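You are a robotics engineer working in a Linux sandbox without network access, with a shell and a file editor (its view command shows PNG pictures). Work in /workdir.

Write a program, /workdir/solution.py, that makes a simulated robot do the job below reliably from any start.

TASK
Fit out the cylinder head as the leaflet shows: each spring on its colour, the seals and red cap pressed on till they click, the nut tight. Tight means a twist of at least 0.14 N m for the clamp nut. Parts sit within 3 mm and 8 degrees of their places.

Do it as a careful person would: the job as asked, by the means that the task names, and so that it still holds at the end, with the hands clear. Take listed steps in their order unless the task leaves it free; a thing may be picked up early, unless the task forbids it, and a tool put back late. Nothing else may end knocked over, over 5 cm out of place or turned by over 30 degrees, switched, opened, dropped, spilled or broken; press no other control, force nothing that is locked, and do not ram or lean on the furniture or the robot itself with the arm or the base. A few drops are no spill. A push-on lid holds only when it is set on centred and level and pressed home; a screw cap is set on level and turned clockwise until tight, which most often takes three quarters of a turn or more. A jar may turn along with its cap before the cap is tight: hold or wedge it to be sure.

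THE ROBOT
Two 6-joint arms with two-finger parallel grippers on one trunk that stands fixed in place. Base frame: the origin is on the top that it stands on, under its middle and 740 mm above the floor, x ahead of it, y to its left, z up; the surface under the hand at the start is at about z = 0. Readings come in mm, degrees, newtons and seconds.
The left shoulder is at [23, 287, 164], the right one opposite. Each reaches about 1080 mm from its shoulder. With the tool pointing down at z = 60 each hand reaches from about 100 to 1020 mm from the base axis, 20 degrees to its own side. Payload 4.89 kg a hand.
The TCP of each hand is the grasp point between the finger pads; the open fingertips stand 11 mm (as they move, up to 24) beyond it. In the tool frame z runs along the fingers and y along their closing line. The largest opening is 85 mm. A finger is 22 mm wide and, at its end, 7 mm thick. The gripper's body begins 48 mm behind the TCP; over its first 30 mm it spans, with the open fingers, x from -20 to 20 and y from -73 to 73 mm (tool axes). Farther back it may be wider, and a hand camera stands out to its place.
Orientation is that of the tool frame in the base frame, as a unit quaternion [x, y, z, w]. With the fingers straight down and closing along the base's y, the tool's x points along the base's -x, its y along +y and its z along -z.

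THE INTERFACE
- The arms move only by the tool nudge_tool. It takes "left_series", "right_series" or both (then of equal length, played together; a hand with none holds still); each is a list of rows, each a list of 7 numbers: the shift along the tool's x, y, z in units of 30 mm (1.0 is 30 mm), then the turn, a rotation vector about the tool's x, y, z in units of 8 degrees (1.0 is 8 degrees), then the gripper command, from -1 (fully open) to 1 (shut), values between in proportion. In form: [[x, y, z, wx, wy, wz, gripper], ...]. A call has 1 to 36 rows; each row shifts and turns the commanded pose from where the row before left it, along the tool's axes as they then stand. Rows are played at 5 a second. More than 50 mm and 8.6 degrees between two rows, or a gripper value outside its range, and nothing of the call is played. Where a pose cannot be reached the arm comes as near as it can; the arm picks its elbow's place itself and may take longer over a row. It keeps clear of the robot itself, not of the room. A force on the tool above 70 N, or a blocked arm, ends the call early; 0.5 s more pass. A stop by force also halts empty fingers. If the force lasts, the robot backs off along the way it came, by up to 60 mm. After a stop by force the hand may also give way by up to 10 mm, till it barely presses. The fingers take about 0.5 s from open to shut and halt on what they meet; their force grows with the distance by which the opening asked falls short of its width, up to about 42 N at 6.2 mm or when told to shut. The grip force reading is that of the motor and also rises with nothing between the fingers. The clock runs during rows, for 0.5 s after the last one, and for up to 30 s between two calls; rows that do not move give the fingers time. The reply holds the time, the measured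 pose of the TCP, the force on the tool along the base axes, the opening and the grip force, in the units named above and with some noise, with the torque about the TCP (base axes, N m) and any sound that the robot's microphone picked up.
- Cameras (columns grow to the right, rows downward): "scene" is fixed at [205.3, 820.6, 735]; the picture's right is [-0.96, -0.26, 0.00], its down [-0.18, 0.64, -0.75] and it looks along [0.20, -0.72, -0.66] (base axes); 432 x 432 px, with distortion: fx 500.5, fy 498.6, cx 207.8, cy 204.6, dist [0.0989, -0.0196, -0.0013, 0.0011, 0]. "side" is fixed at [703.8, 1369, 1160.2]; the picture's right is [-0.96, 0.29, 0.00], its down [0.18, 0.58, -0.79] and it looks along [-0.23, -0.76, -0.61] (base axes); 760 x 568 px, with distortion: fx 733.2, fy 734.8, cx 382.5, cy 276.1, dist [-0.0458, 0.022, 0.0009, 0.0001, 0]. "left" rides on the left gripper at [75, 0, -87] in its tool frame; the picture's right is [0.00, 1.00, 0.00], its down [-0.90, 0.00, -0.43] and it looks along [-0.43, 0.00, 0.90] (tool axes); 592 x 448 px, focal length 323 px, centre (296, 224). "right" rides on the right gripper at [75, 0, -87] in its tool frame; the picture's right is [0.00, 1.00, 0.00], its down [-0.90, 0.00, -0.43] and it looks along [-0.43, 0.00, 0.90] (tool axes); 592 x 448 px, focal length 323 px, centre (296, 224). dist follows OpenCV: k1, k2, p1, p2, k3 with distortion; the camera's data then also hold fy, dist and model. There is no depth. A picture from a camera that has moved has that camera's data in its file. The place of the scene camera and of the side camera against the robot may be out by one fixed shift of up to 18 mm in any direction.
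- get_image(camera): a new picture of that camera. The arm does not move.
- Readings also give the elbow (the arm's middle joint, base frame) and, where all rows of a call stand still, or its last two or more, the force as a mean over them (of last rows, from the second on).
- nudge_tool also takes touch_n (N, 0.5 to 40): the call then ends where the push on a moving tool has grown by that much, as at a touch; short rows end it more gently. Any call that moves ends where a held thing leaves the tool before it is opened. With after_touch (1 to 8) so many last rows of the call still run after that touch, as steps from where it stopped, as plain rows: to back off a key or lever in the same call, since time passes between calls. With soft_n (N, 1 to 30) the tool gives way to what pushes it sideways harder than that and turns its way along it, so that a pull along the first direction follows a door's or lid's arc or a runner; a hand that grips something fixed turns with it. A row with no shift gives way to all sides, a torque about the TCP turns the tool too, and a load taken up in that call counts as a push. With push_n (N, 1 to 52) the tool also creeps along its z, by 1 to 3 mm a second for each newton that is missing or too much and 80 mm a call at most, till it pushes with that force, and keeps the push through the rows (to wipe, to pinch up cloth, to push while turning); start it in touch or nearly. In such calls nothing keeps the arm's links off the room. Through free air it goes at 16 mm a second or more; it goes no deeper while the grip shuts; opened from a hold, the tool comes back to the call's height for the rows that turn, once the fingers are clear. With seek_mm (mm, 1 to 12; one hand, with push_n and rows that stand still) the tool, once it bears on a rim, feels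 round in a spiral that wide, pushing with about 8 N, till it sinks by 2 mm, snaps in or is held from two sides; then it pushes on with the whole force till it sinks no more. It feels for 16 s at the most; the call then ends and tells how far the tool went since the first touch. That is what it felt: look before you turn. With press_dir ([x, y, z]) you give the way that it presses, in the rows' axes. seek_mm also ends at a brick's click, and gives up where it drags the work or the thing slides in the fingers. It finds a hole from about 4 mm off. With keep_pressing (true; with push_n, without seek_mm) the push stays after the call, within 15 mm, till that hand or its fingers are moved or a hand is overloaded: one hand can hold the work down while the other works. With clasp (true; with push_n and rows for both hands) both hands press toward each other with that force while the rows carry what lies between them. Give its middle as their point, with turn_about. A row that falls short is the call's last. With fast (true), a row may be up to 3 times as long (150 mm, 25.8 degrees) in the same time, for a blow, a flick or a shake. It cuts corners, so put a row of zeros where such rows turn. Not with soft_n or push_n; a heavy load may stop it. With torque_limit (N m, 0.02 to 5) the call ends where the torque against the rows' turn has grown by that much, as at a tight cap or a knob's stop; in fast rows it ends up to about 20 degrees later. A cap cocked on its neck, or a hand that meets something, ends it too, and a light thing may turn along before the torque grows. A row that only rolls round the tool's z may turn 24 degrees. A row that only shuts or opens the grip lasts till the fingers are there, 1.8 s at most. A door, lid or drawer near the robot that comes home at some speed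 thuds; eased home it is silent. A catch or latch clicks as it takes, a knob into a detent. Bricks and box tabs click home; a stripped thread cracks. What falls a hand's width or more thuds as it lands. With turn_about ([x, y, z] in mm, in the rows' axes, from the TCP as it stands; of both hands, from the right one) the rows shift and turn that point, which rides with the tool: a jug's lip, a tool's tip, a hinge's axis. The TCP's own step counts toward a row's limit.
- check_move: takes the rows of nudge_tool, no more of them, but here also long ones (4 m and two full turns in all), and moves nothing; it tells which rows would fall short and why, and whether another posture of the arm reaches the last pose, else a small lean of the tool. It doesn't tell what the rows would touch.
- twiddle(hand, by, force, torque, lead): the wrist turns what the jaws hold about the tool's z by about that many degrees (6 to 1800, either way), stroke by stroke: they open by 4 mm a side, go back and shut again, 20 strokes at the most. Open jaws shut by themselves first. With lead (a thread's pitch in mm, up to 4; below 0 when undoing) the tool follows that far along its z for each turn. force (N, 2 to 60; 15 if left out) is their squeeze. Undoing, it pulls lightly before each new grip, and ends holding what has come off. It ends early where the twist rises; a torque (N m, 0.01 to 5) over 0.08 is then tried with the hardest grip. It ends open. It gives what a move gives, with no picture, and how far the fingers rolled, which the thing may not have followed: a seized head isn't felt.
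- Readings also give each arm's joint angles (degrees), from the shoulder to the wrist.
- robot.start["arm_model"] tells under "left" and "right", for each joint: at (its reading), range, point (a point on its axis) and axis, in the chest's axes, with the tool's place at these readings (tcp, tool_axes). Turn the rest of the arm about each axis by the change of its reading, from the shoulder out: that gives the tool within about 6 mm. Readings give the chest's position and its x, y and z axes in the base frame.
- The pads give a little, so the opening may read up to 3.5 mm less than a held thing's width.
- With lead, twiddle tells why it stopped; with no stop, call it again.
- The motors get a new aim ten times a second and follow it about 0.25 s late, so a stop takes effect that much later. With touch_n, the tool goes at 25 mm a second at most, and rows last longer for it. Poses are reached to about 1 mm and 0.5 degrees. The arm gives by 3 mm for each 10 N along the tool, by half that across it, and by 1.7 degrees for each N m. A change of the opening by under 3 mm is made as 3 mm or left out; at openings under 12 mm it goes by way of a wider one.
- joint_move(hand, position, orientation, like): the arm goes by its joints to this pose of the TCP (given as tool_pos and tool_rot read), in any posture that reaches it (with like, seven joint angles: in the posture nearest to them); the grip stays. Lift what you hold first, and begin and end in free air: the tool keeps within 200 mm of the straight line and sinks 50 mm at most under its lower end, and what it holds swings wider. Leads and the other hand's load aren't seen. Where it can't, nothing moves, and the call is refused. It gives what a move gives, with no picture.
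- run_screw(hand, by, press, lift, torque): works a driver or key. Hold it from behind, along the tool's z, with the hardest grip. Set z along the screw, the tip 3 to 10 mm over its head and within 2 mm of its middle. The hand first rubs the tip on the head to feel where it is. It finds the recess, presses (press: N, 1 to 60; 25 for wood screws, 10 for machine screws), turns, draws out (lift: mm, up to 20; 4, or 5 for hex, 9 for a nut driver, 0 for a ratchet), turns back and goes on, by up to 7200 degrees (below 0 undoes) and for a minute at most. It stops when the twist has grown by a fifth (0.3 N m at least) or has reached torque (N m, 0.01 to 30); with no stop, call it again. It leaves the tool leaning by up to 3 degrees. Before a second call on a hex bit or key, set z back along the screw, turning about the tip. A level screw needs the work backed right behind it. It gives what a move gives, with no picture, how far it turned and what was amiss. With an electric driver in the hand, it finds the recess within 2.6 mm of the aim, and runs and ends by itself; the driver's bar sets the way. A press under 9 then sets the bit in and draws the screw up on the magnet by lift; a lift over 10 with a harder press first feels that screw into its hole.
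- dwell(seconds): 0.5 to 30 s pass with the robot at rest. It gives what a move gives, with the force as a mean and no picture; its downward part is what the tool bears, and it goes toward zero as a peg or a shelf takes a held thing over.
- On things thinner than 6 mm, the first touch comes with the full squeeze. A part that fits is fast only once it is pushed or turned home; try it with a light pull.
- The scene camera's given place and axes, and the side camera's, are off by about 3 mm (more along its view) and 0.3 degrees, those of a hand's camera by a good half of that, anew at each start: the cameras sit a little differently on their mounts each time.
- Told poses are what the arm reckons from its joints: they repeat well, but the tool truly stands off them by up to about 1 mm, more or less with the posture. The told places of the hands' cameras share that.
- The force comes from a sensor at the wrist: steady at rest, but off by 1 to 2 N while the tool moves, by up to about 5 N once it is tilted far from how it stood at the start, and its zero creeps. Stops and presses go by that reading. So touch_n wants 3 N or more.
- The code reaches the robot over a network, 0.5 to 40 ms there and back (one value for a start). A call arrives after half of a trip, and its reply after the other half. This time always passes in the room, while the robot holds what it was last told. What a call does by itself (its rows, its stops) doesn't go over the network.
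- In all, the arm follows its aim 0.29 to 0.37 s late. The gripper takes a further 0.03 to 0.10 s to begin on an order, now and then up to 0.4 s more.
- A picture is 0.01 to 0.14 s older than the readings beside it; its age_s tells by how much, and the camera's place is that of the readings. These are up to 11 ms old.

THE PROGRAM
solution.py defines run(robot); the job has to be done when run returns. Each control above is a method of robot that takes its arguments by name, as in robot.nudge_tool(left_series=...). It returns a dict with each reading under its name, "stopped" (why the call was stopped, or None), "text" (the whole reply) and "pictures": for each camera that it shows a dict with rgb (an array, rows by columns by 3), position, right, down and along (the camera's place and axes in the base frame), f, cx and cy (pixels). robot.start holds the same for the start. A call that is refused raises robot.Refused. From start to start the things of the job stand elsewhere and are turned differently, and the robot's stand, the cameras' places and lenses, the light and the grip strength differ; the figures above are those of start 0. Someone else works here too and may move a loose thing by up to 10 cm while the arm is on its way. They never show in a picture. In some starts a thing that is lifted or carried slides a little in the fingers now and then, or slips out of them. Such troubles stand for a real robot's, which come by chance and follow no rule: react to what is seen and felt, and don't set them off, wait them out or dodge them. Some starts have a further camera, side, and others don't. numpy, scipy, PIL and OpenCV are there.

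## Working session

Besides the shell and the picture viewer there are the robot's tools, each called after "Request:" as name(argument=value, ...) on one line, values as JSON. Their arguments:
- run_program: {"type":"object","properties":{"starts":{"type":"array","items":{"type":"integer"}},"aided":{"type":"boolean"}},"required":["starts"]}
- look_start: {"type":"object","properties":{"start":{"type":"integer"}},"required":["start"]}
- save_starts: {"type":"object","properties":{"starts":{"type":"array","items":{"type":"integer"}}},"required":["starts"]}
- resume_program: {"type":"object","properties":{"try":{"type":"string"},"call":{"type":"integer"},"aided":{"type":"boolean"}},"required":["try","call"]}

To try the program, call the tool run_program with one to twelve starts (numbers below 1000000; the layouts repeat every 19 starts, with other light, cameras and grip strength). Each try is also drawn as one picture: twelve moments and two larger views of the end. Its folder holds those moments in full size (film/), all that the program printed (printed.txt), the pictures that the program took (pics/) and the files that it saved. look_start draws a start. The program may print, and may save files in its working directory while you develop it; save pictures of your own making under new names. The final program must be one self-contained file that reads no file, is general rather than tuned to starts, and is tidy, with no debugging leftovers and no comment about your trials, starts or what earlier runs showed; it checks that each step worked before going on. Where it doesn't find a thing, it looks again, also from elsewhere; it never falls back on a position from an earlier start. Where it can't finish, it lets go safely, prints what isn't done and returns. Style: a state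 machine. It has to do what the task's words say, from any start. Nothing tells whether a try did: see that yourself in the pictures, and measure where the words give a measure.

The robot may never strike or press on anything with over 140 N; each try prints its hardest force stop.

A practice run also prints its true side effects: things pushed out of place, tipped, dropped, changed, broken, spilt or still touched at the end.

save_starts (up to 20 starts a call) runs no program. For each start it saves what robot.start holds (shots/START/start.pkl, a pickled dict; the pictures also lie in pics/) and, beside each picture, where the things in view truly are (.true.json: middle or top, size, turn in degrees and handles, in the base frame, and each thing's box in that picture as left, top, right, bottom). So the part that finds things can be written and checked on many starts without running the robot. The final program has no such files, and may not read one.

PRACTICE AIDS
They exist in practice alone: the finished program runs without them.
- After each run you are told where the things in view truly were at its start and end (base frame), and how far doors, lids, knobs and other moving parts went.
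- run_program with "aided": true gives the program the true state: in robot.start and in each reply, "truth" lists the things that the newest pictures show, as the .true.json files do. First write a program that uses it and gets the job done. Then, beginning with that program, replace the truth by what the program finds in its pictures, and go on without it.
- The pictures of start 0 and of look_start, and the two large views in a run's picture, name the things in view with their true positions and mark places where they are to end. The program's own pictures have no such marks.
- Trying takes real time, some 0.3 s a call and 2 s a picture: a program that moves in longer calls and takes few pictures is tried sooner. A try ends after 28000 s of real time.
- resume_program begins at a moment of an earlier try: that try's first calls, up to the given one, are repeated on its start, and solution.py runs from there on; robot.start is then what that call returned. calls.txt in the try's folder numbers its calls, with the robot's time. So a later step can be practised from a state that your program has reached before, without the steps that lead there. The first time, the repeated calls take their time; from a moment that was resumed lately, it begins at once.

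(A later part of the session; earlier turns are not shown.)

```bash
cd /workdir; cat src/f_plan.py
```

```text
# ---------------------------------------------------------------- planning

SAFE_Z = 340.0
LOOK_BACK = 150.0
WRIST_ROOM = 236.0
PINCH_DEPTH, TIP_FLOOR = 5.0, 1.3

# swing: the change of pitch before the part is set down again; None if it can go straight to the head.
Grasp = namedtuple("Grasp", "at width opening swing")


class Held(namedtuple("Held", "kind foot axes")):
    """A part in the fingers: its foot and its axes, both in the tool's axes."""

    @cached_property
    def points(self):
        return self.foot + drum_circles(self.kind)[:, ::3].reshape(-1, 3) @ self.axes.T

    @property
    def yaw(self):
        """The part's yaw, counted from that of an upright hand."""
        return bearing(DOWN @ self.axes[:, 0])

    def pose_for(self, xy, z, yaw, pitch=0.0):
        """The hand's pose that brings the part's foot to this point."""
        at = pose(xy, z, yaw, pitch)
        return at - np.r_[axes(at) @ self.foot, 0, 0]

    def set_down(self, at):
        """The part as it will rest when it is let go at this pose."""
        own = axes(at) @ self.axes
        middle = at[:2] + (axes(at) @ self.foot + own[:, 2] * self.kind.height / 2)[:2]
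        if abs(own[2, 2]) < 0.5 and self.kind is not RETAINER:
            return Part(self.kind, np.r_[middle, bearing(own[:, 2])], LYING)
        return Part(self.kind, np.r_[middle, bearing(own[:, 1]) - 90], UPRIGHT if own[2, 2] > 0 else INVERTED)


def pinch_pose(point, level, width, yaw, pitch):
    """The pose that has this point between the pads, as far from their edges as the bench allows."""
    cos, sin = np.abs(unit(pitch))
    room = point[2] - level - TIP_FLOOR
    depth = min(PINCH_DEPTH, room / (cos + sin))
    aside = max(0.0, FINGER_HALF_WIDTH - (room - depth * cos) / sin) if pitch else 0.0
    at = pose(point, point[2], yaw, pitch)
    return at + np.r_[axes(at) @ (-np.sign(pitch) * aside, 0, depth - tip_length(width)), 0, 0]


def grasp_ways(part):
    """The ways to take hold of a part, each with a cost: best to fit it, else to right it, else to move it."""
    kind = part.kind

    def ways(cost, turns, pitch, swing, x=0, width=kind.width):
        point = part.points((x, 0, kind.pinch_z))
        point[2] = max(point[2], part.level + PINCH_DEPTH)
        for turn in turns:
            at = pinch_pose(point, part.level, width, part.place[2] + turn, pitch)
            askew = abs(wrap(turn, 180)) if kind is CLAMP and not x else 0
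            for play, crowding in ((14, 0), (7, 3)):
                yield Grasp(at, width, width + play + 0.6 * askew, swing), cost + crowding + 0.3 * askew

    any_turn, lengthwise = range(0, 360, 15), (0, 180)
    if part.tilt == UPRIGHT:
        square = {CLAMP.name: lengthwise, NUT.name: range(0, 360, 60)}.get(kind.name, any_turn)
        yield from ways(0, square, 0, None)
        if kind is INJECTOR:
            return
    elif part.tilt == LYING:
        ahead, back = (28, -62) if kind is INJECTOR else (25, -55)
        yield from ways(0, [0], back, ahead - back)
        yield from ways(2, [180], ahead, back - ahead)
    else:
        ahead, back = (33, -67) if kind is RETAINER else (25, -55)
        yield from ways(0, any_turn, back, ahead - back)
        yield from ways(0, any_turn, ahead, back - ahead)
    for pitch in (0, -15, -25, -35, -45, -55):
        cost = 25 - 0.15 * pitch
        if kind is CLAMP:
            near_lengthwise = [turn + askew for turn in lengthwise for askew in (-30, -15, 0, 15, 30)]
            yield from ways(cost, near_lengthwise, pitch, 0)
            for eye in kind.drums[:2]:
                yield from ways(cost + 4, near_lengthwise, pitch, 0, eye.x, 2 * eye.radius)
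        elif part.tilt == LYING:
            yield from ways(cost, lengthwise, pitch, 0)
        else:
            yield from ways(cost, any_turn, pitch, 0)


def path_gap(gaps, hand, path, opening, held=None):
    """The least room that the gripper, what it holds and the wrist have along a path."""
    gripper = gripper_points(opening)
    skin = np.vstack([gripper, held.points]) if held else gripper
    points = np.array([at[:3] + skin @ axes(at).T for at in path])
    over_bench = points[:, :len(gripper)][:, gripper[:, 2] < -40, 2].min()
    joints = np.vstack([hand.wrist_joints(at) for at in path])
    wrist_gap = min(gaps(joints).min(), joints[:, 2].min()) - WRIST_RADIUS
    return min(gaps(points.reshape(-1, 3)).min(), over_bench, wrist_gap)


def best_reachable(gaps, hand, options, held=None):
    """Of (cost, pose, opening, label), the label of the cheapest one with room that the arm can reach."""
    ranked = []
    for cost, at, opening, label in options:
        twist = abs(wrap(at[3] - hand.heading(at)))
        if twist < 160 and np.hypot(*hand.wrist(at)) > WRIST_ROOM:
            way_in = [backed(at, length) for length in (0, 15, 35, 70, 110, LOOK_BACK)]
            gap = path_gap(gaps, hand, way_in, opening, held)
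            if gap > 0:
                ranked.append((cost + 0.02 * twist - min(gap, 15) - 3 * min(gap, 4), at, label))
    ranked.sort(key=lambda entry: entry[0])
    for _, at, label in ranked[:80]:
        ready = backed(at, LOOK_BACK)
        way_there = hand.route(at_height(hand.at, SAFE_Z), at_height(ready, SAFE_Z), 150, 30)
        if hand.reaches(way_there + [ready, backed(at, 40), at, raised(at, 12)]):
            return label
    return None


def plan_grasp(bench, hand, part):
    options = [(cost, grasp.at, grasp.opening, grasp) for grasp, cost in grasp_ways(part)]
    return best_reachable(bench.obstacles(but=part), hand, options)


def plan_set_down(bench, hand, held, pitch):
    """A pose at this pitch in which the held part just touches an open piece of the mat."""
    gaps = bench.obstacles()
    spots = CELLS[::6, ::6][bench.bare[::6, ::6]]
    reach = np.linalg.norm(spots - hand.base, axis=1)
    spots = spots[(reach > 300) & (reach < 600) & (spots[:, 0] > 150) & (hand.sign * spots[:, 1] > -60)]
    costs = 0.02 * np.linalg.norm(spots - hand.position[:2], axis=1) - 0.2 * np.minimum(gaps(on_level(spots, 0.0)), 95)
    opening = hand.read("opening") + 14
    lowest = (np.vstack([gripper_points(hand.read("opening")), held.points]) @ axes(pose((0, 0), 0, 0, pitch))[2]).min()
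    options = []
    for index, turn in itertools.product(np.argsort(costs)[:30], range(-180, 180, 30)):
        at = at_height(held.pose_for(spots[index], 0, hand.at[3] + turn, pitch), -lowest)
        options.append((costs[index] + 0.02 * abs(turn), at, opening, at))
    return best_reachable(gaps, hand, options, held)


def plan_route(bench, hand, goal, held):
    """The lowest way to a pose that keeps well clear of all things."""
    start, gaps, opening = hand.at, bench.obstacles(), max(hand.width, hand.read("opening"))
    wanted = min(15, path_gap(gaps, hand, [start, goal], opening, held) - 1)
    for level in (0, 150, 215, 275, SAFE_Z):
        stops = [start, goal]
        if level:
            stops[1:1] = [at_height(at, max(at[2], level)) for at in stops]
        path = [at for leg in zip(stops, stops[1:]) for at in hand.route(*leg, step=25 if held else 42)]
        if path_gap(gaps, hand, path, opening, held) > wanted:
            break
    return path
```

```bash
cd /workdir; cat src/g_job.py; cat dev/devtail.py dev/build.py
```

```text
# ---------------------------------------------------------------- the job

SWEEP = [(430, 400, 0), (270, 400, -20), (270, 130, -20), (430, 130, 0)]
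CALIBRATION = [(0, -40, SAFE_Z, 0), (30, 30, SAFE_Z, 130), (-30, 30, SAFE_Z, -130),
               (0, -25, 195, -130), (0, 25, 195, 130), (0, 0, 195, 0)]
NUT_TORQUE, NUT_PITCH = 0.23, 1.5
PRESS_FORCES = (20, 30, 40, 50)
TRIES_PER_STEP = 8


class Job:
    """The state machine: each state is a method that returns the next one."""

    def __init__(self, robot):
        self.robot = robot
        self.hands = [Hand(robot, "left"), Hand(robot, "right")]
        self.hand = self.hands[0]
        self.bench = Bench([hand.base for hand in self.hands])
        self.steps = list(STEPS)
        self.part = self.grasp = self.held = self.aim = None
        self.surveyed = self.on_head = False
        self.setbacks = 0

    def run(self):
        state = self.survey
        while state:
            try:
                dbg("state", state.__name__, self.steps[0].kind.name if self.steps else "")
                state = state()
            except (Setback, self.robot.Refused) as setback:
                print(f"Setback: {setback}")
                self.setbacks += 1
                state = self.recover if self.setbacks < TRIES_PER_STEP else self.finish
                if self.setbacks > TRIES_PER_STEP + 1:
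                    state = None

    # ---- helpers

    def travel(self, goal):
        self.hand.follow(plan_route(self.bench, self.hand, goal, self.held))

    def park(self):
        self.hand.width = OPEN
        self.hand.slide(at_height(self.hand.at, SAFE_Z), 42)
        self.hand.follow(self.hand.route(self.hand.at, pose((430, 520 * self.hand.sign), SAFE_Z, 0)))

    def use(self, hand):
        if hand is not self.hand:
            self.park()
            self.hand = hand

    def hand_for(self, xy):
        return min(self.hands, key=lambda hand: distance(hand.base, xy))

    def look_from(self, at):
        self.travel(at)
        return self.hand.look()

    def held_foot(self):
        return self.hand.position + self.hand.frame @ self.held.foot

    def working_yaw(self):
        """The hand's yaw at the head: square to it, so that the fingers pass between the valves."""
        head = self.bench.head
        heading = self.hand.heading(pose(head, 0, 0))
        return heading + wrap(head[2] - heading, 180)

    def over_aim(self, tip_z, opening):
        """The upright pose over the place being worked on, with the fingertips at this height."""
        return pose(self.aim, tip_z + tip_length(opening), self.working_yaw())

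    def take_aim(self, view):
        """Measures the head anew, and with it the place where the step's part goes."""
        step = self.steps[0]
        head, share = fit_rims([view], HEAD_RIMS, [self.bench.head], (3, 1.5, 1))
        dbg("head", head, share)
        if share < 0.2:
            raise Setback("the head is not where it was")
        self.bench.head, self.aim = head, placed(step.spot, head)
        if step.kind in (CLAMP, CAP):
            top = measure_part(view, INJECTOR, head, INJECTOR_SEAT_Z)
            dbg("injector top", None if top is None else top - head)
            if top is not None:
                self.aim += (top - head)[:2] * (0.5 if step.kind is CLAMP else 1)

    def check_hold(self, view):
        kind, foot = self.held.kind, self.held_foot()
        rims = [rim._replace(z=rim.z + foot[2]) for rim in kind.top_rims]
        place = np.r_[foot[:2], self.hand.at[3] + self.held.yaw]
        seen, share = fit_rims([view], rims, [place], (2, 1, 0.7))
        dbg("in hand", turned(seen[:2] - place[:2], -self.hand.at[3]), wrap(seen[2] - place[2]), share, self.hand.read("opening"))

    def step_done(self):
        self.steps.pop(0)
        self.setbacks, self.on_head = 0, False
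        return self.choose

    # ---- states

    def survey(self):
        for hand in self.hands:
            hand.slide(at_height(hand.at, SAFE_Z))
        for self.hand in self.hands:
            self.park()
        views = []
        for hand in self.hands[::-1]:
            self.use(hand)
            for x, y, pitch in SWEEP:
                hand.follow(hand.route(hand.at, pose((x, y * hand.sign), SAFE_Z, 0, pitch)))
                views.append(hand.look())
            hand.camera.mat = commonest_colour([view.rgb for view in views[-len(SWEEP):]])
        self.bench.head = max((find_head(view) for view in views), key=lambda find: find[0])[1]
        for hand in self.hands:
            self.use(hand)
            views += self.calibrate()
        holders = [part for view in views for part in spot_parts(view) if part.kind is HOLDER]
        self.bench.holder = max(holders, key=lambda part: part.quality, default=None)
        self.bench.note_mat(views)
        for view in views:
            self.bench.note_parts(view)
        dbg("parts", len(self.bench.parts))
        self.surveyed = True
        return self.choose

    def calibrate(self):
        hand, views, guesses = self.hand, [], []
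        for x, y, z, twist in CALIBRATION:
            at = pose(self.bench.head[:2] + (x, y), z, 0)
            at[3] = hand.heading(at) + twist
            hand.follow(hand.route(hand.at, at))
            views.append(hand.look())
            score, guess = find_head(views[-1])
            if score < 0.4:
                raise Setback("the head is not seen")
            guesses.append(fit_rims(views[-1:], HEAD_RIMS, [guess], (3, 2.5))[0])
        self.bench.head, share = fit_rims(views, HEAD_RIMS, guesses, (3, 1.5, 1), calibrate=True)
        dbg("calibrated", hand.side, self.bench.head, share, hand.camera.mount)
        if share < 0.5:
            raise Setback("the views of the head do not agree")
        return views

    def choose(self):
        if not self.steps:
            return self.finish
        parts = [part for part in self.bench.parts + self.bench.in_holder() if part.kind is self.steps[0].kind]
        if not parts:
            return self.search
        self.part = max(parts, key=lambda part: part.quality)
        self.use(self.hand_for(self.part.place))
        return self.inspect

    def search(self):
        kind = self.steps[0].kind
        stations = [pose((x, y), SAFE_Z, 0, pitch) for x, pitch in ((270, -20), (400, -8), (560, 0))
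                    for y in (-560, -340, -110, 110, 340, 560)]
        while stations:
            at = stations.pop(np.argmin([distance(at, self.hand.position) for at in stations]))
            self.use(self.hand_for(at))
            self.bench.note_parts(self.look_from(at))
            if any(part.kind is kind for part in self.bench.parts):
                return self.choose
        self.setbacks += 3
        raise Setback(f"no {kind.name} is to be seen")

    def measure(self, view):
        kind = self.part.kind
        shown = [part for part in self.bench.note_parts(view)
                 if part.kind is kind and distance(part.place, self.part.place) < 15]
        place = measure_part(view, kind, (shown + [self.part])[0].place, self.part.level)
        if place is None:
            return None
        if kind not in (CLAMP, NUT):
            place[2] = self.part.place[2]
        return Part(kind, place, level=self.part.level)

    def inspect(self):
        hand, kind = self.hand, self.part.kind
        looked_from = None
        for _ in range(4):
            self.grasp = plan_grasp(self.bench, hand, self.part)
            dbg("plan", self.part.place, self.part.tilt, self.grasp)
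            if self.grasp is None:
                raise Setback(f"the {kind.name} is out of reach")
            ready = backed(self.grasp.at, 75 if self.part.level else LOOK_BACK)
            if looked_from is not None and distance(ready, looked_from) < 8:
                return self.pick
            hand.width, looked_from = OPEN, ready
            part = self.measure(self.look_from(ready))
            if part is None:
                self.bench.forget(self.part)
                raise Setback(f"the {kind.name} is not where it was")
            self.part = part
            if part.level:
                self.bench.holder = Part(HOLDER, part.place)
            else:
                self.bench.put(part)
        raise Setback(f"the {kind.name} does not stay put")

    def pick(self):
        hand, part, (at, width, opening, swing) = self.hand, self.part, self.grasp
        hand.width = opening
        self.travel(backed(at, 75 if part.level else LOOK_BACK))
        hand.slide(backed(at, 45))
        hand.settle(backed(at, 45), 0.5)
        if not hand.feel(at, 6):
            hand.settle(at, 0.3)
        elif np.linalg.norm(hand.position - at[:3]) > 2.5:
            raise Setback(f"the fingers met something on the way to the {part.kind.name}")
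        hand.grip(0)
        dbg("gripped", hand.position - at[:3], hand.read("opening"), hand.read("grip_force"), hand.read("wrist_force"))
        self.bench.forget(part)
        if not -3.5 < hand.read("opening") - width < 5:
            raise Setback(f"the fingers did not close on the {part.kind.name}")
        if part.kind is CLAMP and width == CLAMP.width:
            part = part._replace(place=part.place - (0, 0, wrap(part.place[2] - at[3], 180)))
        foot = (part.foot - hand.position) @ hand.frame
        self.held = Held(part.kind, foot * [1, swing is not None, 1], hand.frame.T @ part.axes)
        if swing is None:
            self.check_hold(hand.look())
        self.bench.holder_full &= part.kind is not INJECTOR
        hand.slide(backed(at, 65), 12)
        return self.carry if swing is None else self.put_down

    def put_down(self):
        hand, held = self.hand, self.held
        at = plan_set_down(self.bench, hand, held, self.grasp.at[4] + (self.grasp.swing or 0))
        dbg("set down at", at)
        if at is None:
            raise Setback("there is no room to put a part down")
        self.travel(raised(backed(at, 35), 15))
        hand.slide(raised(at, 10))
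        hand.feel(raised(at, -6), 4)
        dbg("put down", hand.at - at)
        self.part = held.set_down(hand.at)
        hand.grip(float(hand.read("opening")) + 14)
        self.held = None
        self.bench.put(self.part)
        hand.slide(backed(at, 40), 10)
        hand.slide(backed(at, LOOK_BACK))
        return self.choose

    def carry(self):
        step, held = self.steps[0], self.held
        on_injector = step.kind in (CLAMP, CAP)
        yaw = self.bench.head[2] - held.yaw if step.kind is CLAMP else self.working_yaw()
        over = self.bench.head[:2] + 45 * unit(yaw) if on_injector else placed(step.spot, self.bench.head)
        view = self.look_from(held.pose_for(over, 190 if on_injector else 165, yaw))
        self.take_aim(view)
        self.check_hold(view)
        return self.insert

    def insert(self):
        step, hand, held = self.steps[0], self.hand, self.held
        yaw = self.bench.head[2] - held.yaw if step.kind is CLAMP else self.working_yaw()
        hand.clicked, self.on_head = False, True
        hand.slide(held.pose_for(self.aim, self.held_foot()[2], yaw))
        hand.slide(held.pose_for(self.aim, step.entry_z + 12, yaw))
        hand.settle(held.pose_for(self.aim, step.entry_z + 12, yaw))
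        hand.feel(held.pose_for(self.aim, step.rest_z - 7, yaw), 6)
        dbg("felt", self.held_foot() - (*self.aim, step.rest_z), hand.read("wrist_force"))
        if self.held_foot()[2] > step.rest_z + 3:
            hand.push(10, seek_mm=4)
            dbg("sought", self.held_foot() - (*self.aim, step.rest_z), hand.read("wrist_force"))
        if self.held_foot()[2] > min(step.rest_z + 8, step.entry_z - 1.5):
            self.on_head = False
            raise Setback(f"the {step.kind.name} does not go on")
        hand.grip(step.kind.width + 10)
        self.held = None
        hand.slide(raised(hand.at, 15), 8)
        return self.fasten

    def fasten(self):
        return {SEAL.name: self.press_seal, NUT.name: self.tighten}.get(self.steps[0].kind.name, self.check_seat)

    def press_seal(self):
        """Takes the seal by its neck and presses on its shoulder till it clicks."""
        step, hand = self.steps[0], self.hand
        for neck_z in (11, 12.5, 10):
            if hand.clicked:
                break
            at = self.over_aim(step.rest_z + neck_z, SEAL.width)
            hand.slide(raised(at, 8))
            hand.feel(at, 6)
            hand.settle(at, 0.4)
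            hand.grip(0)
            dbg("neck", hand.position - at[:3], hand.read("opening"), hand.read("wrist_force"))
            if hand.read("opening") < 12.5:
                self.on_head = False
                raise Setback("no seal is on the valve")
            self.press_home()
            hand.grip(SEAL.width + 10)
        hand.slide(self.over_aim(step.entry_z + 25, SEAL.width))
        if not hand.clicked:
            raise Setback("the seal does not click")
        return self.step_done()

    def press_home(self):
        for force in PRESS_FORCES:
            if not self.hand.clicked:
                self.hand.push(force)

    def tighten(self):
        step, hand = self.steps[0], self.hand
        for turns in range(0, 20, 2):
            foot_z = max(step.rest_z - turns * NUT_PITCH, step.home_z + 1)
            hand.slide(self.over_aim(foot_z + 5, NUT.width))
            hand.reply = self.robot.twiddle(hand=hand.side, by=720, force=20, torque=NUT_TORQUE, lead=NUT_PITCH)
            dbg("twiddled", hand.at, hand.reply["stopped"], hand.reply.get("fingers rolled"), hand.reply.get("heard"), hand.read("opening"))
            hand.width = NUT.width + 10
            if "torque asked for" in str(hand.reply["stopped"]):
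                hand.slide(raised(hand.at, 25), 8)
                return self.check_seat
        raise Setback("the nut does not come tight")

    def check_seat(self):
        """Feels with the fingertips whether the part's top is as high as it should be."""
        step, hand = self.steps[0], self.hand
        top_z = step.home_z + step.kind.height
        home = self.over_aim(top_z, step.straddle)
        hand.slide(at_height(hand.at, max(hand.position[2], home[2] + 18)))
        hand.slide(raised(home, 18))
        hand.grip(step.straddle)
        hand.settle(raised(home, 18), 0.4)
        hand.feel(raised(home, -8), 6)
        proud = hand.position[2] - home[2]
        dbg("top", True, hand.position - home[:3], hand.read("opening"))
        if step.kind is CAP and proud > -2.5:
            self.press_home()
            dbg("top pressed", hand.clicked, hand.position - home[:3], hand.read("wrist_force"))
            proud = hand.position[2] - home[2]
        hand.slide(raised(home, 25))
        if proud < -2.5:
            self.on_head = False
            raise Setback(f"no {step.kind.name} is in its place")
        if proud > 2.2 or step.kind is CAP and not hand.clicked:
            raise Setback(f"the {step.kind.name} is not home")
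        return self.step_done()

    def recover(self):
        hand = self.hand
        if self.held and hand.read("opening") > self.held.kind.width - 4:
            self.on_head = False
            hand.slide(backed(hand.at, 60))
            return self.put_down
        self.held = None
        hand.grip(max(float(hand.read("opening")) + 8, 27))
        hand.slide(backed(hand.at, np.clip(220 - hand.position[2], 0, LOOK_BACK)))
        if not self.surveyed:
            return self.survey
        if self.on_head:
            return self.fasten
        hand.width = OPEN
        self.bench.note_parts(self.look_from(at_height(hand.at, SAFE_Z)))
        return self.choose

    def finish(self):
        self.park()
        for step in self.steps:
            print(f"Not done: {step.kind.name}")
        return None


def run(robot):
    Job(robot).run()


import pickle, traceback
np.set_printoptions(precision=2, suppress=True, linewidth=250)
LOG = []
_out = open("dbg.txt", "w")
def dbg(*a):
    print(len(CALLS), *[round(float(x), 2) if isinstance(x, (float, np.floating)) else x for x in a], file=_out, flush=True)
CALLS = []
class Rec:
    def __init__(s, robot): s.r, s.start, s.Refused = robot, robot.start, robot.Refused
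    def __getattr__(s, n):
        def f(**k):
            r = getattr(s.r, n)(**k); CALLS.append(n)
            if r.get("stopped") and "as much as was asked" not in r["stopped"]: dbg("   stopped:", n, r["stopped"][:200], r["left_tool_pos"], r["right_tool_pos"])
            if r.get("heard"): dbg("   heard:", r["heard"])
            if n == "get_image": s.truth = r.get("truth")
            return r
        return f
_look = Hand.look
def look(self):
    v = _look(self)
    LOG.append(dict(n=len(CALLS), side=self.side, told=v.told, tcp=v.tcp, R=self.frame, w=float(self.read("opening")), fingers=v.fingers, cam=self.camera.__dict__, truth=self.robot.truth))
    return v
Hand.look = look
_print = print
def print(*a, **k):
    _print(*a, **k)
    if "file" not in k: dbg("PRINT", *a)
def run(robot):
    try:
        Job(Rec(robot)).run()
    finally:
        pickle.dump(LOG, open("log.pkl", "wb"))
import sys,glob,re
s=''.join(open(f).read() for f in sorted(glob.glob('/workdir/src/*.py')))
if len(sys.argv)>1 and sys.argv[1]=='final':
    s=''.join(l for l in s.splitlines(True) if not l.strip().startswith('dbg('))
else:
    s+=open('/workdir/dev/devtail.py').read()
    if len(sys.argv)>1: s+=open(sys.argv[1]).read()
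compile(s,'s','exec'); open('/workdir/solution.py','w').write(s)
```

```bash
cd /workdir; python dev/build.py; cat dev/odd.py dev/logs.py dev/data.py dev/turn.py dev/skip.py; ls runs | tail -30
```

```text
import sys,glob,re
run=sys.argv[1]
for d in sorted(glob.glob(f'/workdir/runs/{run}_start*'),key=lambda d:int(d.split('start')[1])):
    out=[]; st=''
    for l in open(d+'/dbg.txt'):
        l=l.rstrip(); n=l.split()[0] if l else ''
        if ' state ' in l: st=' '.join(l.split()[2:]); continue
        odd=any(k in l for k in('PRINT','SKIP','thud','crack','limit','blocked','ODD'))
        if 'left the tool' in l: odd=True; l=re.sub(r'nudge_tool stopped|; the commanded.*one','',l)
        m=re.search(r'in hand \[\s*(\S+)\s+(\S+?)\s*\] (\S+) (\S+) (\S+)',l)
        if m and (abs(float(m[1]))>1.5 or abs(float(m[2]))>1.2 or float(m[4])<0.3 or abs(float(m[3]))>1.5): odd=True
        m=re.search(r' top (True|False) \[\s*(\S+)\s+(\S+)\s+(\S+?)\s*\]',l)
        if m and (m[1]=='False' or abs(float(m[4])-0.3)>1.6): odd=True
        if 'top pressed False' in l: odd=True
        if 'PRINT Setback' in l and 'left the tool' in l: odd=False
        if odd: out.append(f'  {l[:130]} <{st}>')
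    print(d.split('/')[-1]); print('\n'.join(out[:int(sys.argv[2]) if len(sys.argv)>2 else 14]))
from lib import *
import json
from PIL import Image
def runviews(d):
    L=pickle.load(open(f'/workdir/runs/{d}/log.pkl','rb')); files=sorted(f for f in glob.glob(f'/workdir/runs/{d}/pics/*.png') if '/000_' not in f)
    assert len(L)==len(files),(len(L),len(files))
    for e,f in zip(L,files):
        e['file']=f
    return L
def getview(e):
    j=json.load(open(e['file'][:-4]+'.json')); cam=Camera.__new__(Camera); cam.__dict__.update(e['cam'])
    pic=dict(rgb=np.array(Image.open(e['file']).convert('RGB')),f=j['f'],cx=j['cx'],cy=j['cy'],right=e['told'][:,0],down=e['told'][:,1],along=e['told'][:,2])
    return View(pic,e['tcp'],cam,e['fingers'])
def crop(v,xyz,half_mm=20,size=110):
    c=v.pixel(np.array(xyz,float)); k=v.focal/np.linalg.norm(v.eye-xyz)*half_mm
    M=np.array([[-2*k/size,0,c[0]+k],[0,-2*k/size,c[1]+k]])
    return cv2.warpAffine(v.rgb,M,(size,size),flags=cv2.INTER_CUBIC|cv2.WARP_INVERSE_MAP).clip(0,255).astype(np.uint8)
import pickle, glob, numpy as np, cv2
def load(s, run='014'):
    return pickle.load(open(glob.glob(f'/workdir/runs/{run}_start{s}/log.pkl')[0], 'rb'))
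def tile(ims, cols):
    h=max(i.shape[0] for i in ims);w=max(i.shape[1] for i in ims)
    ims=[cv2.copyMakeBorder(np.ascontiguousarray(i),0,h-i.shape[0],0,w-i.shape[1],0) for i in ims]
    while len(ims)%cols: ims.append(np.zeros_like(ims[0]))
    return np.vstack([np.hstack(ims[i:i+cols]) for i in range(0,len(ims),cols)])
def save(name, rgb): cv2.imwrite('/workdir/dev/'+name, np.ascontiguousarray(rgb[:,:,::-1]))
def proj(pic, P):
    R=np.array([pic['right'],pic['down'],pic['along']]).T
    q=(np.asarray(P,float)-pic['position'])@R
    return q[...,:2]/q[...,2:]*pic['f']+[pic['cx'],pic['cy']]-0.5
def target(e):
    ts=[t for t in e['truth'] if t['name']==e['tag']]
    c=e['p']+155*e['R'][:,2]
    return min(ts,key=lambda t:np.hypot(*(np.array(t['centre'][:2])-c[:2]))) if ts else None

# dev: turn one part of each kind over and over, taking pictures of every rest
NAME={'stem seal':'seal','inlet spring':'blue spring','exhaust spring':'yellow spring','valve retainer':'retainer','pencil injector':'injector','injector clamp':'clamp','clamp nut':'nut','injector cap':'cap'}
def true_part(self, guess):
    T=[t for t in self.robot.truth if NAME.get(t['name'])==guess.kind.name and t['centre'][2]<40]
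    t=min(T,key=lambda t:distance(t['centre'],guess.place))
    tilt=90*round(t['tilt']/90)
    dbg("TRUE",guess.kind.name,"expected",guess.tilt,guess.place,"is",t['tilt'],t['centre'],t['yaw'])
    return Part(guess.kind,np.r_[t['centre'][:2],guess.place[2]],tilt)
_ways=grasp_ways
def grasp_ways(part):
    if part.tilt==UPRIGHT:
        ahead,back=(33,-67) if part.kind is RETAINER else (25,-55)
        for turn in range(0,360,15):
            for p,sw in((back,ahead-back),(ahead,back-ahead)):
                yield Grasp(pinch_pose(part.points((0,0,part.kind.pinch_z)),0,part.kind.width,turn,p),part.kind.width,part.kind.width+14,sw),0
    elif part.tilt==LYING and FLIP[0]:
        for g,c in _ways(part._replace(place=part.place+(0,0,180))): yield g,c
    else:
        yield from _ways(part)
FLIP=[False]
def turntest(self):
    self.survey()
    for kind in (SEAL,RETAINER,NUT,CAP,BLUE_SPRING):
        try:
            c=[p for p in self.bench.parts if p.kind is kind]
            self.part=max(c,key=lambda p:min(min(distance(p.place,b) for b in self.bench.bases),400))
            self.use(self.hand_for(self.part.place))
            FLIP[0]=kind is not BLUE_SPRING
            for k in range(4 if kind in(SEAL,NUT,CAP) else 2):
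                self.hand.width=OPEN
                for yaw,z in((40,340),(0,177),(110,177),(-100,110)):
                    h=self.hand.heading(pose(self.part.place,0,0))
                    try: self.look_from(pose(self.part.place[:2]+(25 if z==110 else 0)*unit(h+yaw),z,h+yaw))
                    except Setback: continue
                    if z==340 or yaw==0: self.part=true_part(self,self.part)
                    LOG[-1]['tag']=(kind.name,self.part.place,self.part.tilt)
                if self.part.tilt==INVERTED: FLIP[0]=False
                self.bench.put(self.part)
                self.grasp=plan_grasp(self.bench,self.hand,self.part); dbg("plan",self.grasp)
                self.pick(); self.put_down()
            self.hand.width=OPEN; self.look_from(pose(self.part.place,200,self.hand.heading(pose(self.part.place,0,0)))); true_part(self,self.part)
        except Exception as e:
            dbg("ODD",traceback.format_exc()[-300:].replace("\n"," "))
            try: self.held=None; self.recover()
            except Exception as e: dbg("ODD2",e)
def run(robot):
    try: turntest(Job(Rec(robot)))
    finally: pickle.dump(LOG, open("log.pkl", "wb"))

_recover = Job.recover
def recover(self):
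    r = _recover(self)
    if self.setbacks >= 3:
        dbg("SKIP", self.steps[0].kind.name)
        self.bench.parts = [p for p in self.bench.parts if p.quality > 0]
        self.steps.pop(0); self.setbacks = 0
    return r
Job.recover = recover
def print(*a, **k):
    if "file" not in k: dbg("PRINT", *a)
    else: _print(*a, **k)
014_start10
014_start2
014_start3
014_start4
014_start5
014_start6
014_start7
014_start8
014_start9
015_start0
016_start0
017_start0
017_start1
018_start0
018_start2
018_start3
019_start10
019_start11
019_start12
019_start13
019_start4
019_start5
019_start6
019_start7
019_start8
019_start9
020_start6
021_start11
022_start3
022_start7
```

Request:
run_program(starts=[5,11,14,15,16,17,18], aided=true)

```text
start 5: the program ran to its end; ended at 1353 s after 861 calls; force stops 0; side effects: none; picture: runs/023_start5/film.png
truly, at the start (base frame, mm): inlet spring middle [308.0, 405.0, 22.0], turned -31.0 degrees; valve retainer middle [182.0, 343.0, 6.0], turned -66.0 degrees; inlet spring middle [330.0, 106.0, 22.0], turned 74.0 degrees; valve retainer middle [451.0, -47.0, 6.0], turned 115.0 degrees; exhaust spring middle [289.0, 267.0, 22.0], turned 91.0 degrees; valve retainer middle [464.0, 41.0, 6.0], turned 66.0 degrees; exhaust spring middle [456.0, 191.0, 22.0], turned 64.0 degrees; valve retainer middle [435.0, 363.0, 6.0], turned -123.0 degrees; pencil injector middle [400.0, -240.0, 76.0], turned -90.0 degrees; injector clamp middle [173.0, 36.0, 5.0], turned 173.0 degrees; stem seal middle [219.0, 76.0, 8.0], turned 119.0 degrees; stem seal middle [171.0, -219.0, 8.0], turned -149.0 degrees; stem seal middle [110.0, -287.0, 8.0], turned -69.0 degrees; stem seal middle [191.0, -375.0, 8.0], turned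 116.0 degrees; clamp nut middle [294.0, -318.0, 7.0], turned -100.0 degrees; injector cap middle [253.0, -292.0, 9.0], turned 18.0 degrees
truly, at the end (base frame, mm): inlet spring middle [288.0, -15.0, 82.0], turned -63.0 degrees; valve retainer middle [288.0, -85.0, 104.0], turned -55.0 degrees; inlet spring middle [352.0, -15.0, 82.0], turned 105.0 degrees; valve retainer middle [288.0, -15.0, 104.0], turned -54.0 degrees; exhaust spring middle [352.0, -85.0, 82.0], turned 96.0 degrees; valve retainer middle [352.0, -85.0, 104.0], turned 84.0 degrees; exhaust spring middle [288.0, -85.0, 82.0], turned 81.0 degrees; valve retainer middle [353.0, -15.0, 104.0], turned -130.0 degrees; pencil injector middle [320.0, -50.0, 82.0], turned -92.0 degrees; injector clamp middle [290.0, -50.0, 115.0], turned -90.0 degrees; stem seal middle [352.0, -15.0, 77.0], turned 136.0 degrees; stem seal middle [288.0, -15.0, 77.0], turned -154.0 degrees; stem seal middle [352.0, -85.0, 77.0], turned -49.0 degrees; stem seal middle [288.0, -85.0, 77.0], turned 127.0 degrees; clamp nut middle [258.0, -50.0, 127.0], turned -100.0 degrees; injector cap middle [320.0, -50.0, 151.0], turned 42.0 degrees
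Setback: the fingers did not close on the seal

start 11: the program ran to its end; ended at 1275 s after 779 calls; force stops 0; side effects: none; picture: runs/023_start11/film.png
truly, at the start (base frame, mm): inlet spring middle [352.0, 171.0, 22.0], turned 146.0 degrees; valve retainer middle [419.0, 427.0, 6.0], turned 163.0 degrees; inlet spring middle [204.0, 237.0, 22.0], turned 171.0 degrees; valve retainer middle [341.0, 339.0, 6.0], turned 38.0 degrees; exhaust spring middle [238.0, 472.0, 22.0], turned -34.0 degrees; valve retainer middle [316.0, 246.0, 6.0], turned -54.0 degrees; exhaust spring middle [363.0, 486.0, 22.0], turned 77.0 degrees; valve retainer middle [424.0, 262.0, 6.0], turned -168.0 degrees; pencil injector middle [450.0, -190.0, 76.0], turned -90.0 degrees; injector clamp middle [322.0, -119.0, 5.0], turned 91.0 degrees; stem seal middle [237.0, -332.0, 8.0], turned 144.0 degrees; stem seal middle [350.0, -214.0, 8.0], turned -74.0 degrees; stem seal middle [196.0, -102.0, 8.0], turned -75.0 degrees; stem seal middle [444.0, -130.0, 8.0], turned 172.0 degrees; clamp nut middle [545.0, -234.0, 7.0], turned 19.0 degrees; injector cap middle [229.0, -415.0, 9.0], turned -70.0 degrees
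truly, at the end (base frame, mm): inlet spring middle [402.0, 35.0, 82.0], turned 163.0 degrees; valve retainer middle [401.0, -36.0, 104.0], turned 136.0 degrees; inlet spring middle [338.0, 34.0, 82.0], turned -149.0 degrees; valve retainer middle [338.0, 34.0, 104.0], turned 18.0 degrees; exhaust spring middle [337.0, -36.0, 82.0], turned -96.0 degrees; valve retainer middle [402.0, 35.0, 104.0], turned -43.0 degrees; exhaust spring middle [402.0, -36.0, 82.0], turned 42.0 degrees; valve retainer middle [337.0, -35.0, 104.0], turned -170.0 degrees; pencil injector middle [370.0, 0.0, 82.0], turned -104.0 degrees; injector clamp middle [340.0, 0.0, 115.0], turned -90.0 degrees; stem seal middle [402.0, -35.0, 77.0], turned 160.0 degrees; stem seal middle [338.0, -35.0, 77.0], turned -86.0 degrees; stem seal middle [338.0, 35.0, 77.0], turned -111.0 degrees; clamp nut middle [308.0, 0.0, 127.0], turned 19.0 degrees; injector cap middle [370.0, 0.0, 151.0], turned -55.0 degrees; parts carton middle [720.0, -660.0, 35.0], turned -85.0 degrees

start 14: the program ran to its end; ended at 924 s after 678 calls; force stops 0; side effects: none; picture: runs/023_start14/film.png
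truly, at the start (base frame, mm): inlet spring middle [454.0, -233.0, 22.0], turned 88.0 degrees; valve retainer middle [403.0, 284.0, 6.0], turned -82.0 degrees; inlet spring middle [175.0, 59.0, 22.0], turned 105.0 degrees; valve retainer middle [226.0, 214.0, 6.0], turned 19.0 degrees; exhaust spring middle [499.0, 166.0, 22.0], turned 110.0 degrees; valve retainer middle [326.0, 169.0, 6.0], turned 111.0 degrees; exhaust spring middle [316.0, 404.0, 22.0], turned -137.0 degrees; valve retainer middle [92.0, 79.0, 6.0], turned -3.0 degrees; pencil injector middle [400.0, -290.0, 76.0], turned -90.0 degrees; injector clamp middle [501.0, -342.0, 5.0], turned -132.0 degrees; stem seal middle [264.0, -235.0, 8.0], turned -148.0 degrees; stem seal middle [371.0, -465.0, 8.0], turned -96.0 degrees; stem seal middle [251.0, -336.0, 8.0], turned -23.0 degrees; stem seal middle [379.0, -361.0, 8.0], turned 2.0 degrees; clamp nut middle [323.0, -275.0, 7.0], turned 105.0 degrees; injector cap middle [303.0, -472.0, 9.0], turned 93.0 degrees
truly, at the end (base frame, mm): 
Setback: stopped in row 11 (left hand): the held thing left the tool
Setback: stopped in row 7 (left hand): the held thing left the tool
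Setback: stopped in row 10 (left hand): the held thing left the tool
Setback: the fingers did not close on the retainer
Setback: the fingers did not close on the retainer
Setback: the fingers did not close on the retainer
Setback: the fingers did not close on the retainer
Setback: stopped in row 6 (left hand): the held thing left the tool
Setback: the fingers did not close on the retainer
Setback: the fingers did not close on the retainer
Not done: retainer
Not done: retainer
Not done: injector
Not done: clamp
Not done: nut
Not done: cap

start 15: the program ran to its end; ended at 1194 s after 773 calls; force stops 0; side effects: none; picture: runs/023_start15/film.png
truly, at the start (base frame, mm): inlet spring middle [424.0, 143.0, 22.0], turned -152.0 degrees; valve retainer middle [193.0, 22.0, 6.0], turned -174.0 degrees; inlet spring middle [120.0, 237.0, 22.0], turned 96.0 degrees; valve retainer middle [460.0, 246.0, 6.0], turned 45.0 degrees; exhaust spring middle [193.0, -71.0, 22.0], turned -179.0 degrees; valve retainer middle [195.0, 344.0, 6.0], turned 45.0 degrees; exhaust spring middle [364.0, 184.0, 22.0], turned 109.0 degrees; valve retainer middle [204.0, 151.0, 6.0], turned -70.0 degrees; pencil injector middle [450.0, -190.0, 76.0], turned -90.0 degrees; injector clamp middle [560.0, -58.0, 5.0], turned -49.0 degrees; stem seal middle [449.0, -392.0, 8.0], turned 53.0 degrees; stem seal middle [399.0, -406.0, 8.0], turned 153.0 degrees; stem seal middle [428.0, -255.0, 8.0], turned 175.0 degrees; stem seal middle [261.0, -112.0, 8.0], turned 91.0 degrees; clamp nut middle [377.0, -270.0, 7.0], turned -24.0 degrees; injector cap middle [186.0, -226.0, 9.0], turned -93.0 degrees
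truly, at the end (base frame, mm): inlet spring middle [402.0, 35.0, 82.0], turned -85.0 degrees; valve retainer middle [339.0, -34.0, 104.0], turned -115.0 degrees; inlet spring middle [337.0, 35.0, 82.0], turned 78.0 degrees; valve retainer middle [402.0, 35.0, 104.0], turned 54.0 degrees; exhaust spring middle [338.0, -35.0, 82.0], turned 134.0 degrees; valve retainer middle [337.0, 35.0, 104.0], turned 65.0 degrees; exhaust spring middle [402.0, -35.0, 82.0], turned 124.0 degrees; valve retainer middle [401.0, -35.0, 104.0], turned -29.0 degrees; pencil injector middle [370.0, 0.0, 82.0], turned -106.0 degrees; injector clamp middle [339.0, 0.0, 115.0], turned -89.0 degrees; stem seal middle [338.0, 35.0, 77.0], turned 67.0 degrees; stem seal middle [402.0, -35.0, 77.0], turned 175.0 degrees; stem seal middle [338.0, -35.0, 77.0], turned 150.0 degrees; stem seal middle [402.0, 35.0, 77.0], turned 61.0 degrees; clamp nut middle [308.0, 0.0, 127.0], turned -41.0 degrees; injector cap middle [370.0, 0.0, 151.0], turned -114.0 degrees

start 16: the program ran to its end; ended at 430 s after 296 calls; force stops 0; side effects: none; picture: runs/023_start16/film.png
truly, at the start (base frame, mm): inlet spring middle [375.0, 339.0, 22.0], turned -53.0 degrees; valve retainer middle [251.0, 193.0, 6.0], turned 49.0 degrees; inlet spring middle [267.0, 259.0, 22.0], turned 142.0 degrees; valve retainer middle [169.0, 121.0, 6.0], turned -166.0 degrees; exhaust spring middle [152.0, 226.0, 22.0], turned -60.0 degrees; valve retainer middle [227.0, 79.0, 6.0], turned -41.0 degrees; exhaust spring middle [445.0, 228.0, 22.0], turned 114.0 degrees; valve retainer middle [542.0, 164.0, 6.0], turned 83.0 degrees; pencil injector middle [450.0, -190.0, 76.0], turned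 -90.0 degrees; injector clamp middle [196.0, -406.0, 5.0], turned 106.0 degrees; stem seal middle [502.0, -107.0, 8.0], turned -28.0 degrees; stem seal middle [215.0, -61.0, 8.0], turned 110.0 degrees; stem seal middle [560.0, -150.0, 8.0], turned 87.0 degrees; stem seal middle [215.0, -251.0, 8.0], turned -170.0 degrees; clamp nut middle [418.0, -144.0, 7.0], turned 91.0 degrees; injector cap middle [439.0, -294.0, 9.0], turned 71.0 degrees
truly, at the end (base frame, mm): inlet spring middle [449.0, 296.0, 16.0], turned -68.0 degrees; valve retainer middle [251.0, 193.0, 6.0], turned 49.0 degrees; inlet spring middle [402.0, 35.0, 82.0], turned 144.0 degrees; valve retainer middle [169.0, 121.0, 6.0], turned -166.0 degrees; exhaust spring middle [152.0, 226.0, 22.0], turned -60.0 degrees; valve retainer middle [227.0, 79.0, 6.0], turned -41.0 degrees; exhaust spring middle [445.0, 228.0, 22.0], turned 114.0 degrees; valve retainer middle [542.0, 164.0, 6.0], turned 83.0 degrees; pencil injector middle [450.0, -190.0, 76.0], turned -90.0 degrees; injector clamp middle [196.0, -406.0, 5.0], turned 106.0 degrees; stem seal middle [338.0, 35.0, 77.0], turned -27.0 degrees; stem seal middle [402.0, 35.0, 77.0], turned 74.0 degrees; stem seal middle [402.0, -35.0, 77.0], turned 95.0 degrees; stem seal middle [338.0, -35.0, 77.0], turned 180.0 degrees; clamp nut middle [418.0, -144.0, 7.0], turned 91.0 degrees; injector cap middle [439.0, -294.0, 9.0], turned 71.0 degrees
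Setback: stopped in row 7 (left hand): the held thing left the tool
Setback: the blue spring is not where it was
Setback: -1.183529411764706 is not a number from -1 to 1
Setback: -1.183529411764706 is not a number from -1 to 1
Setback: -1.183529411764706 is not a number from -1 to 1
Setback: -1.183529411764706 is not a number from -1 to 1
Setback: -1.183529411764706 is not a number from -1 to 1
Setback: -1.183529411764706 is not a number from -1 to 1
Setback: -1.183529411764706 is not a number from -1 to 1
Not done: blue spring
Not done: yellow spring
Not done: yellow spring
Not done: retainer
Not done: retainer
Not done: retainer
Not done: retainer
Not done: injector
Not done: clamp
Not done: nut
Not done: cap

start 17: the program ran to its end; ended at 803 s after 704 calls; force stops 0; side effects: none; picture: runs/023_start17/film.png
truly, at the start (base frame, mm): inlet spring middle [356.0, 138.0, 22.0], turned -65.0 degrees; valve retainer middle [191.0, 298.0, 6.0], turned -67.0 degrees; inlet spring middle [257.0, 295.0, 22.0], turned -151.0 degrees; valve retainer middle [227.0, 435.0, 6.0], turned -24.0 degrees; exhaust spring middle [72.0, 292.0, 22.0], turned -148.0 degrees; valve retainer middle [295.0, 363.0, 6.0], turned 161.0 degrees; exhaust spring middle [328.0, 257.0, 22.0], turned -122.0 degrees; valve retainer middle [230.0, 151.0, 6.0], turned -26.0 degrees; pencil injector middle [350.0, -190.0, 76.0], turned -90.0 degrees; injector clamp middle [532.0, -190.0, 5.0], turned -142.0 degrees; stem seal middle [133.0, -107.0, 8.0], turned 158.0 degrees; stem seal middle [314.0, -336.0, 8.0], turned -173.0 degrees; stem seal middle [270.0, -209.0, 8.0], turned 163.0 degrees; stem seal middle [438.0, -93.0, 8.0], turned 136.0 degrees;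 clamp nut middle [88.0, -39.0, 7.0], turned 135.0 degrees; injector cap middle [426.0, -360.0, 9.0], turned 142.0 degrees
truly, at the end (base frame, mm): inlet spring middle [302.0, 35.0, 82.0], turned 15.0 degrees; valve retainer middle [302.0, -36.0, 104.0], turned -44.0 degrees; inlet spring middle [238.0, 35.0, 82.0], turned -180.0 degrees; valve retainer middle [227.0, 435.0, 6.0], turned -24.0 degrees; exhaust spring middle [238.0, -36.0, 82.0], turned -133.0 degrees; valve retainer middle [302.0, 35.0, 104.0], turned 123.0 degrees; exhaust spring middle [302.0, -36.0, 82.0], turned -104.0 degrees; valve retainer middle [238.0, 35.0, 104.0], turned 50.0 degrees; pencil injector middle [350.0, -190.0, 76.0], turned -90.0 degrees; injector clamp middle [532.0, -190.0, 5.0], turned -142.0 degrees; stem seal middle [302.0, -35.0, 77.0], turned -158.0 degrees; stem seal middle [238.0, 35.0, 77.0], turned 144.0 degrees; stem seal middle [302.0, 35.0, 77.0], turned 115.0 degrees; injector cap middle [426.0, -360.0, 9.0], turned 142.0 degrees; parts carton middle [620.0, -660.0, 35.0], turned -85.0 degrees; parts carton middle [610.0, 680.0, 35.0], turned -93.0 degrees
Setback: the fingers did not close on the seal
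Setback: the retainer is not where it was
Setback: -1.1929411764705882 is not a number from -1 to 1
Setback: -1.1929411764705882 is not a number from -1 to 1
Setback: -1.1929411764705882 is not a number from -1 to 1
Setback: -1.1929411764705882 is not a number from -1 to 1
Setback: -1.1929411764705882 is not a number from -1 to 1
Setback: -1.1929411764705882 is not a number from -1 to 1
Setback: -1.1929411764705882 is not a number from -1 to 1
Not done: retainer
Not done: injector
Not done: clamp
Not done: nut
Not done: cap

start 18: the program ran to its end; ended at 323 s after 210 calls; force stops 0; side effects: none; picture: runs/023_start18/film.png
truly, at the start (base frame, mm): inlet spring middle [172.0, 142.0, 22.0], turned -38.0 degrees; valve retainer middle [252.0, -131.0, 6.0], turned -48.0 degrees; inlet spring middle [297.0, 168.0, 22.0], turned -137.0 degrees; valve retainer middle [309.0, 341.0, 6.0], turned -69.0 degrees; valve retainer middle [295.0, 223.0, 6.0], turned 0.0 degrees; exhaust spring middle [229.0, 270.0, 22.0], turned 6.0 degrees; valve retainer middle [58.0, 142.0, 6.0], turned -148.0 degrees; pencil injector middle [250.0, -190.0, 76.0], turned -90.0 degrees; injector clamp middle [340.0, -255.0, 5.0], turned 103.0 degrees; stem seal middle [295.0, -455.0, 8.0], turned 151.0 degrees; stem seal middle [303.0, -115.0, 8.0], turned -26.0 degrees; stem seal middle [313.0, -187.0, 8.0], turned -32.0 degrees; clamp nut middle [308.0, -37.0, 7.0], turned -179.0 degrees; injector cap middle [129.0, -219.0, 9.0], turned -178.0 degrees; leaflet middle [492.0, 168.0, 133.0], turned -99.0 degrees
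truly, at the end (base frame, mm): inlet spring middle [172.0, 142.0, 22.0], turned -38.0 degrees; valve retainer middle [252.0, -131.0, 6.0], turned -48.0 degrees; inlet spring middle [297.0, 168.0, 22.0], turned -137.0 degrees; valve retainer middle [309.0, 341.0, 6.0], turned -69.0 degrees; valve retainer middle [295.0, 223.0, 6.0], turned 0.0 degrees; exhaust spring middle [229.0, 270.0, 22.0], turned 6.0 degrees; pencil injector middle [250.0, -190.0, 76.0], turned -90.0 degrees; injector clamp middle [340.0, -255.0, 5.0], turned 103.0 degrees; stem seal middle [42.0, -157.0, 8.0], turned 57.0 degrees; stem seal middle [295.0, -455.0, 8.0], turned 151.0 degrees; stem seal middle [202.0, 35.0, 77.0], turned -33.0 degrees; stem seal middle [313.0, -187.0, 8.0], turned -32.0 degrees; clamp nut middle [308.0, -37.0, 7.0], turned -179.0 degrees; parts carton middle [520.0, -660.0, 35.0], turned -85.0 degrees; parts carton middle [510.0, 680.0, 35.0], turned -93.0 degrees; leaflet middle [492.0, 168.0, 133.0], turned -99.0 degrees
Setback: the fingers met something on the way to the seal
Setback: the fingers met something on the way to the seal
Setback: the fingers met something on the way to the seal
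Setback: the fingers met something on the way to the seal
Setback: the fingers met something on the way to the seal
Setback: the fingers met something on the way to the seal
Setback: the fingers met something on the way to the seal
Setback: the fingers met something on the way to the seal
Not done: seal
Not done: seal
Not done: seal
Not done: blue spring
Not done: blue spring
Not done: yellow spring
Not done: yellow spring
Not done: retainer
Not done: retainer
Not done: retainer
Not done: retainer
Not done: injector
Not done: clamp
Not done: nut
Not done: cap
```

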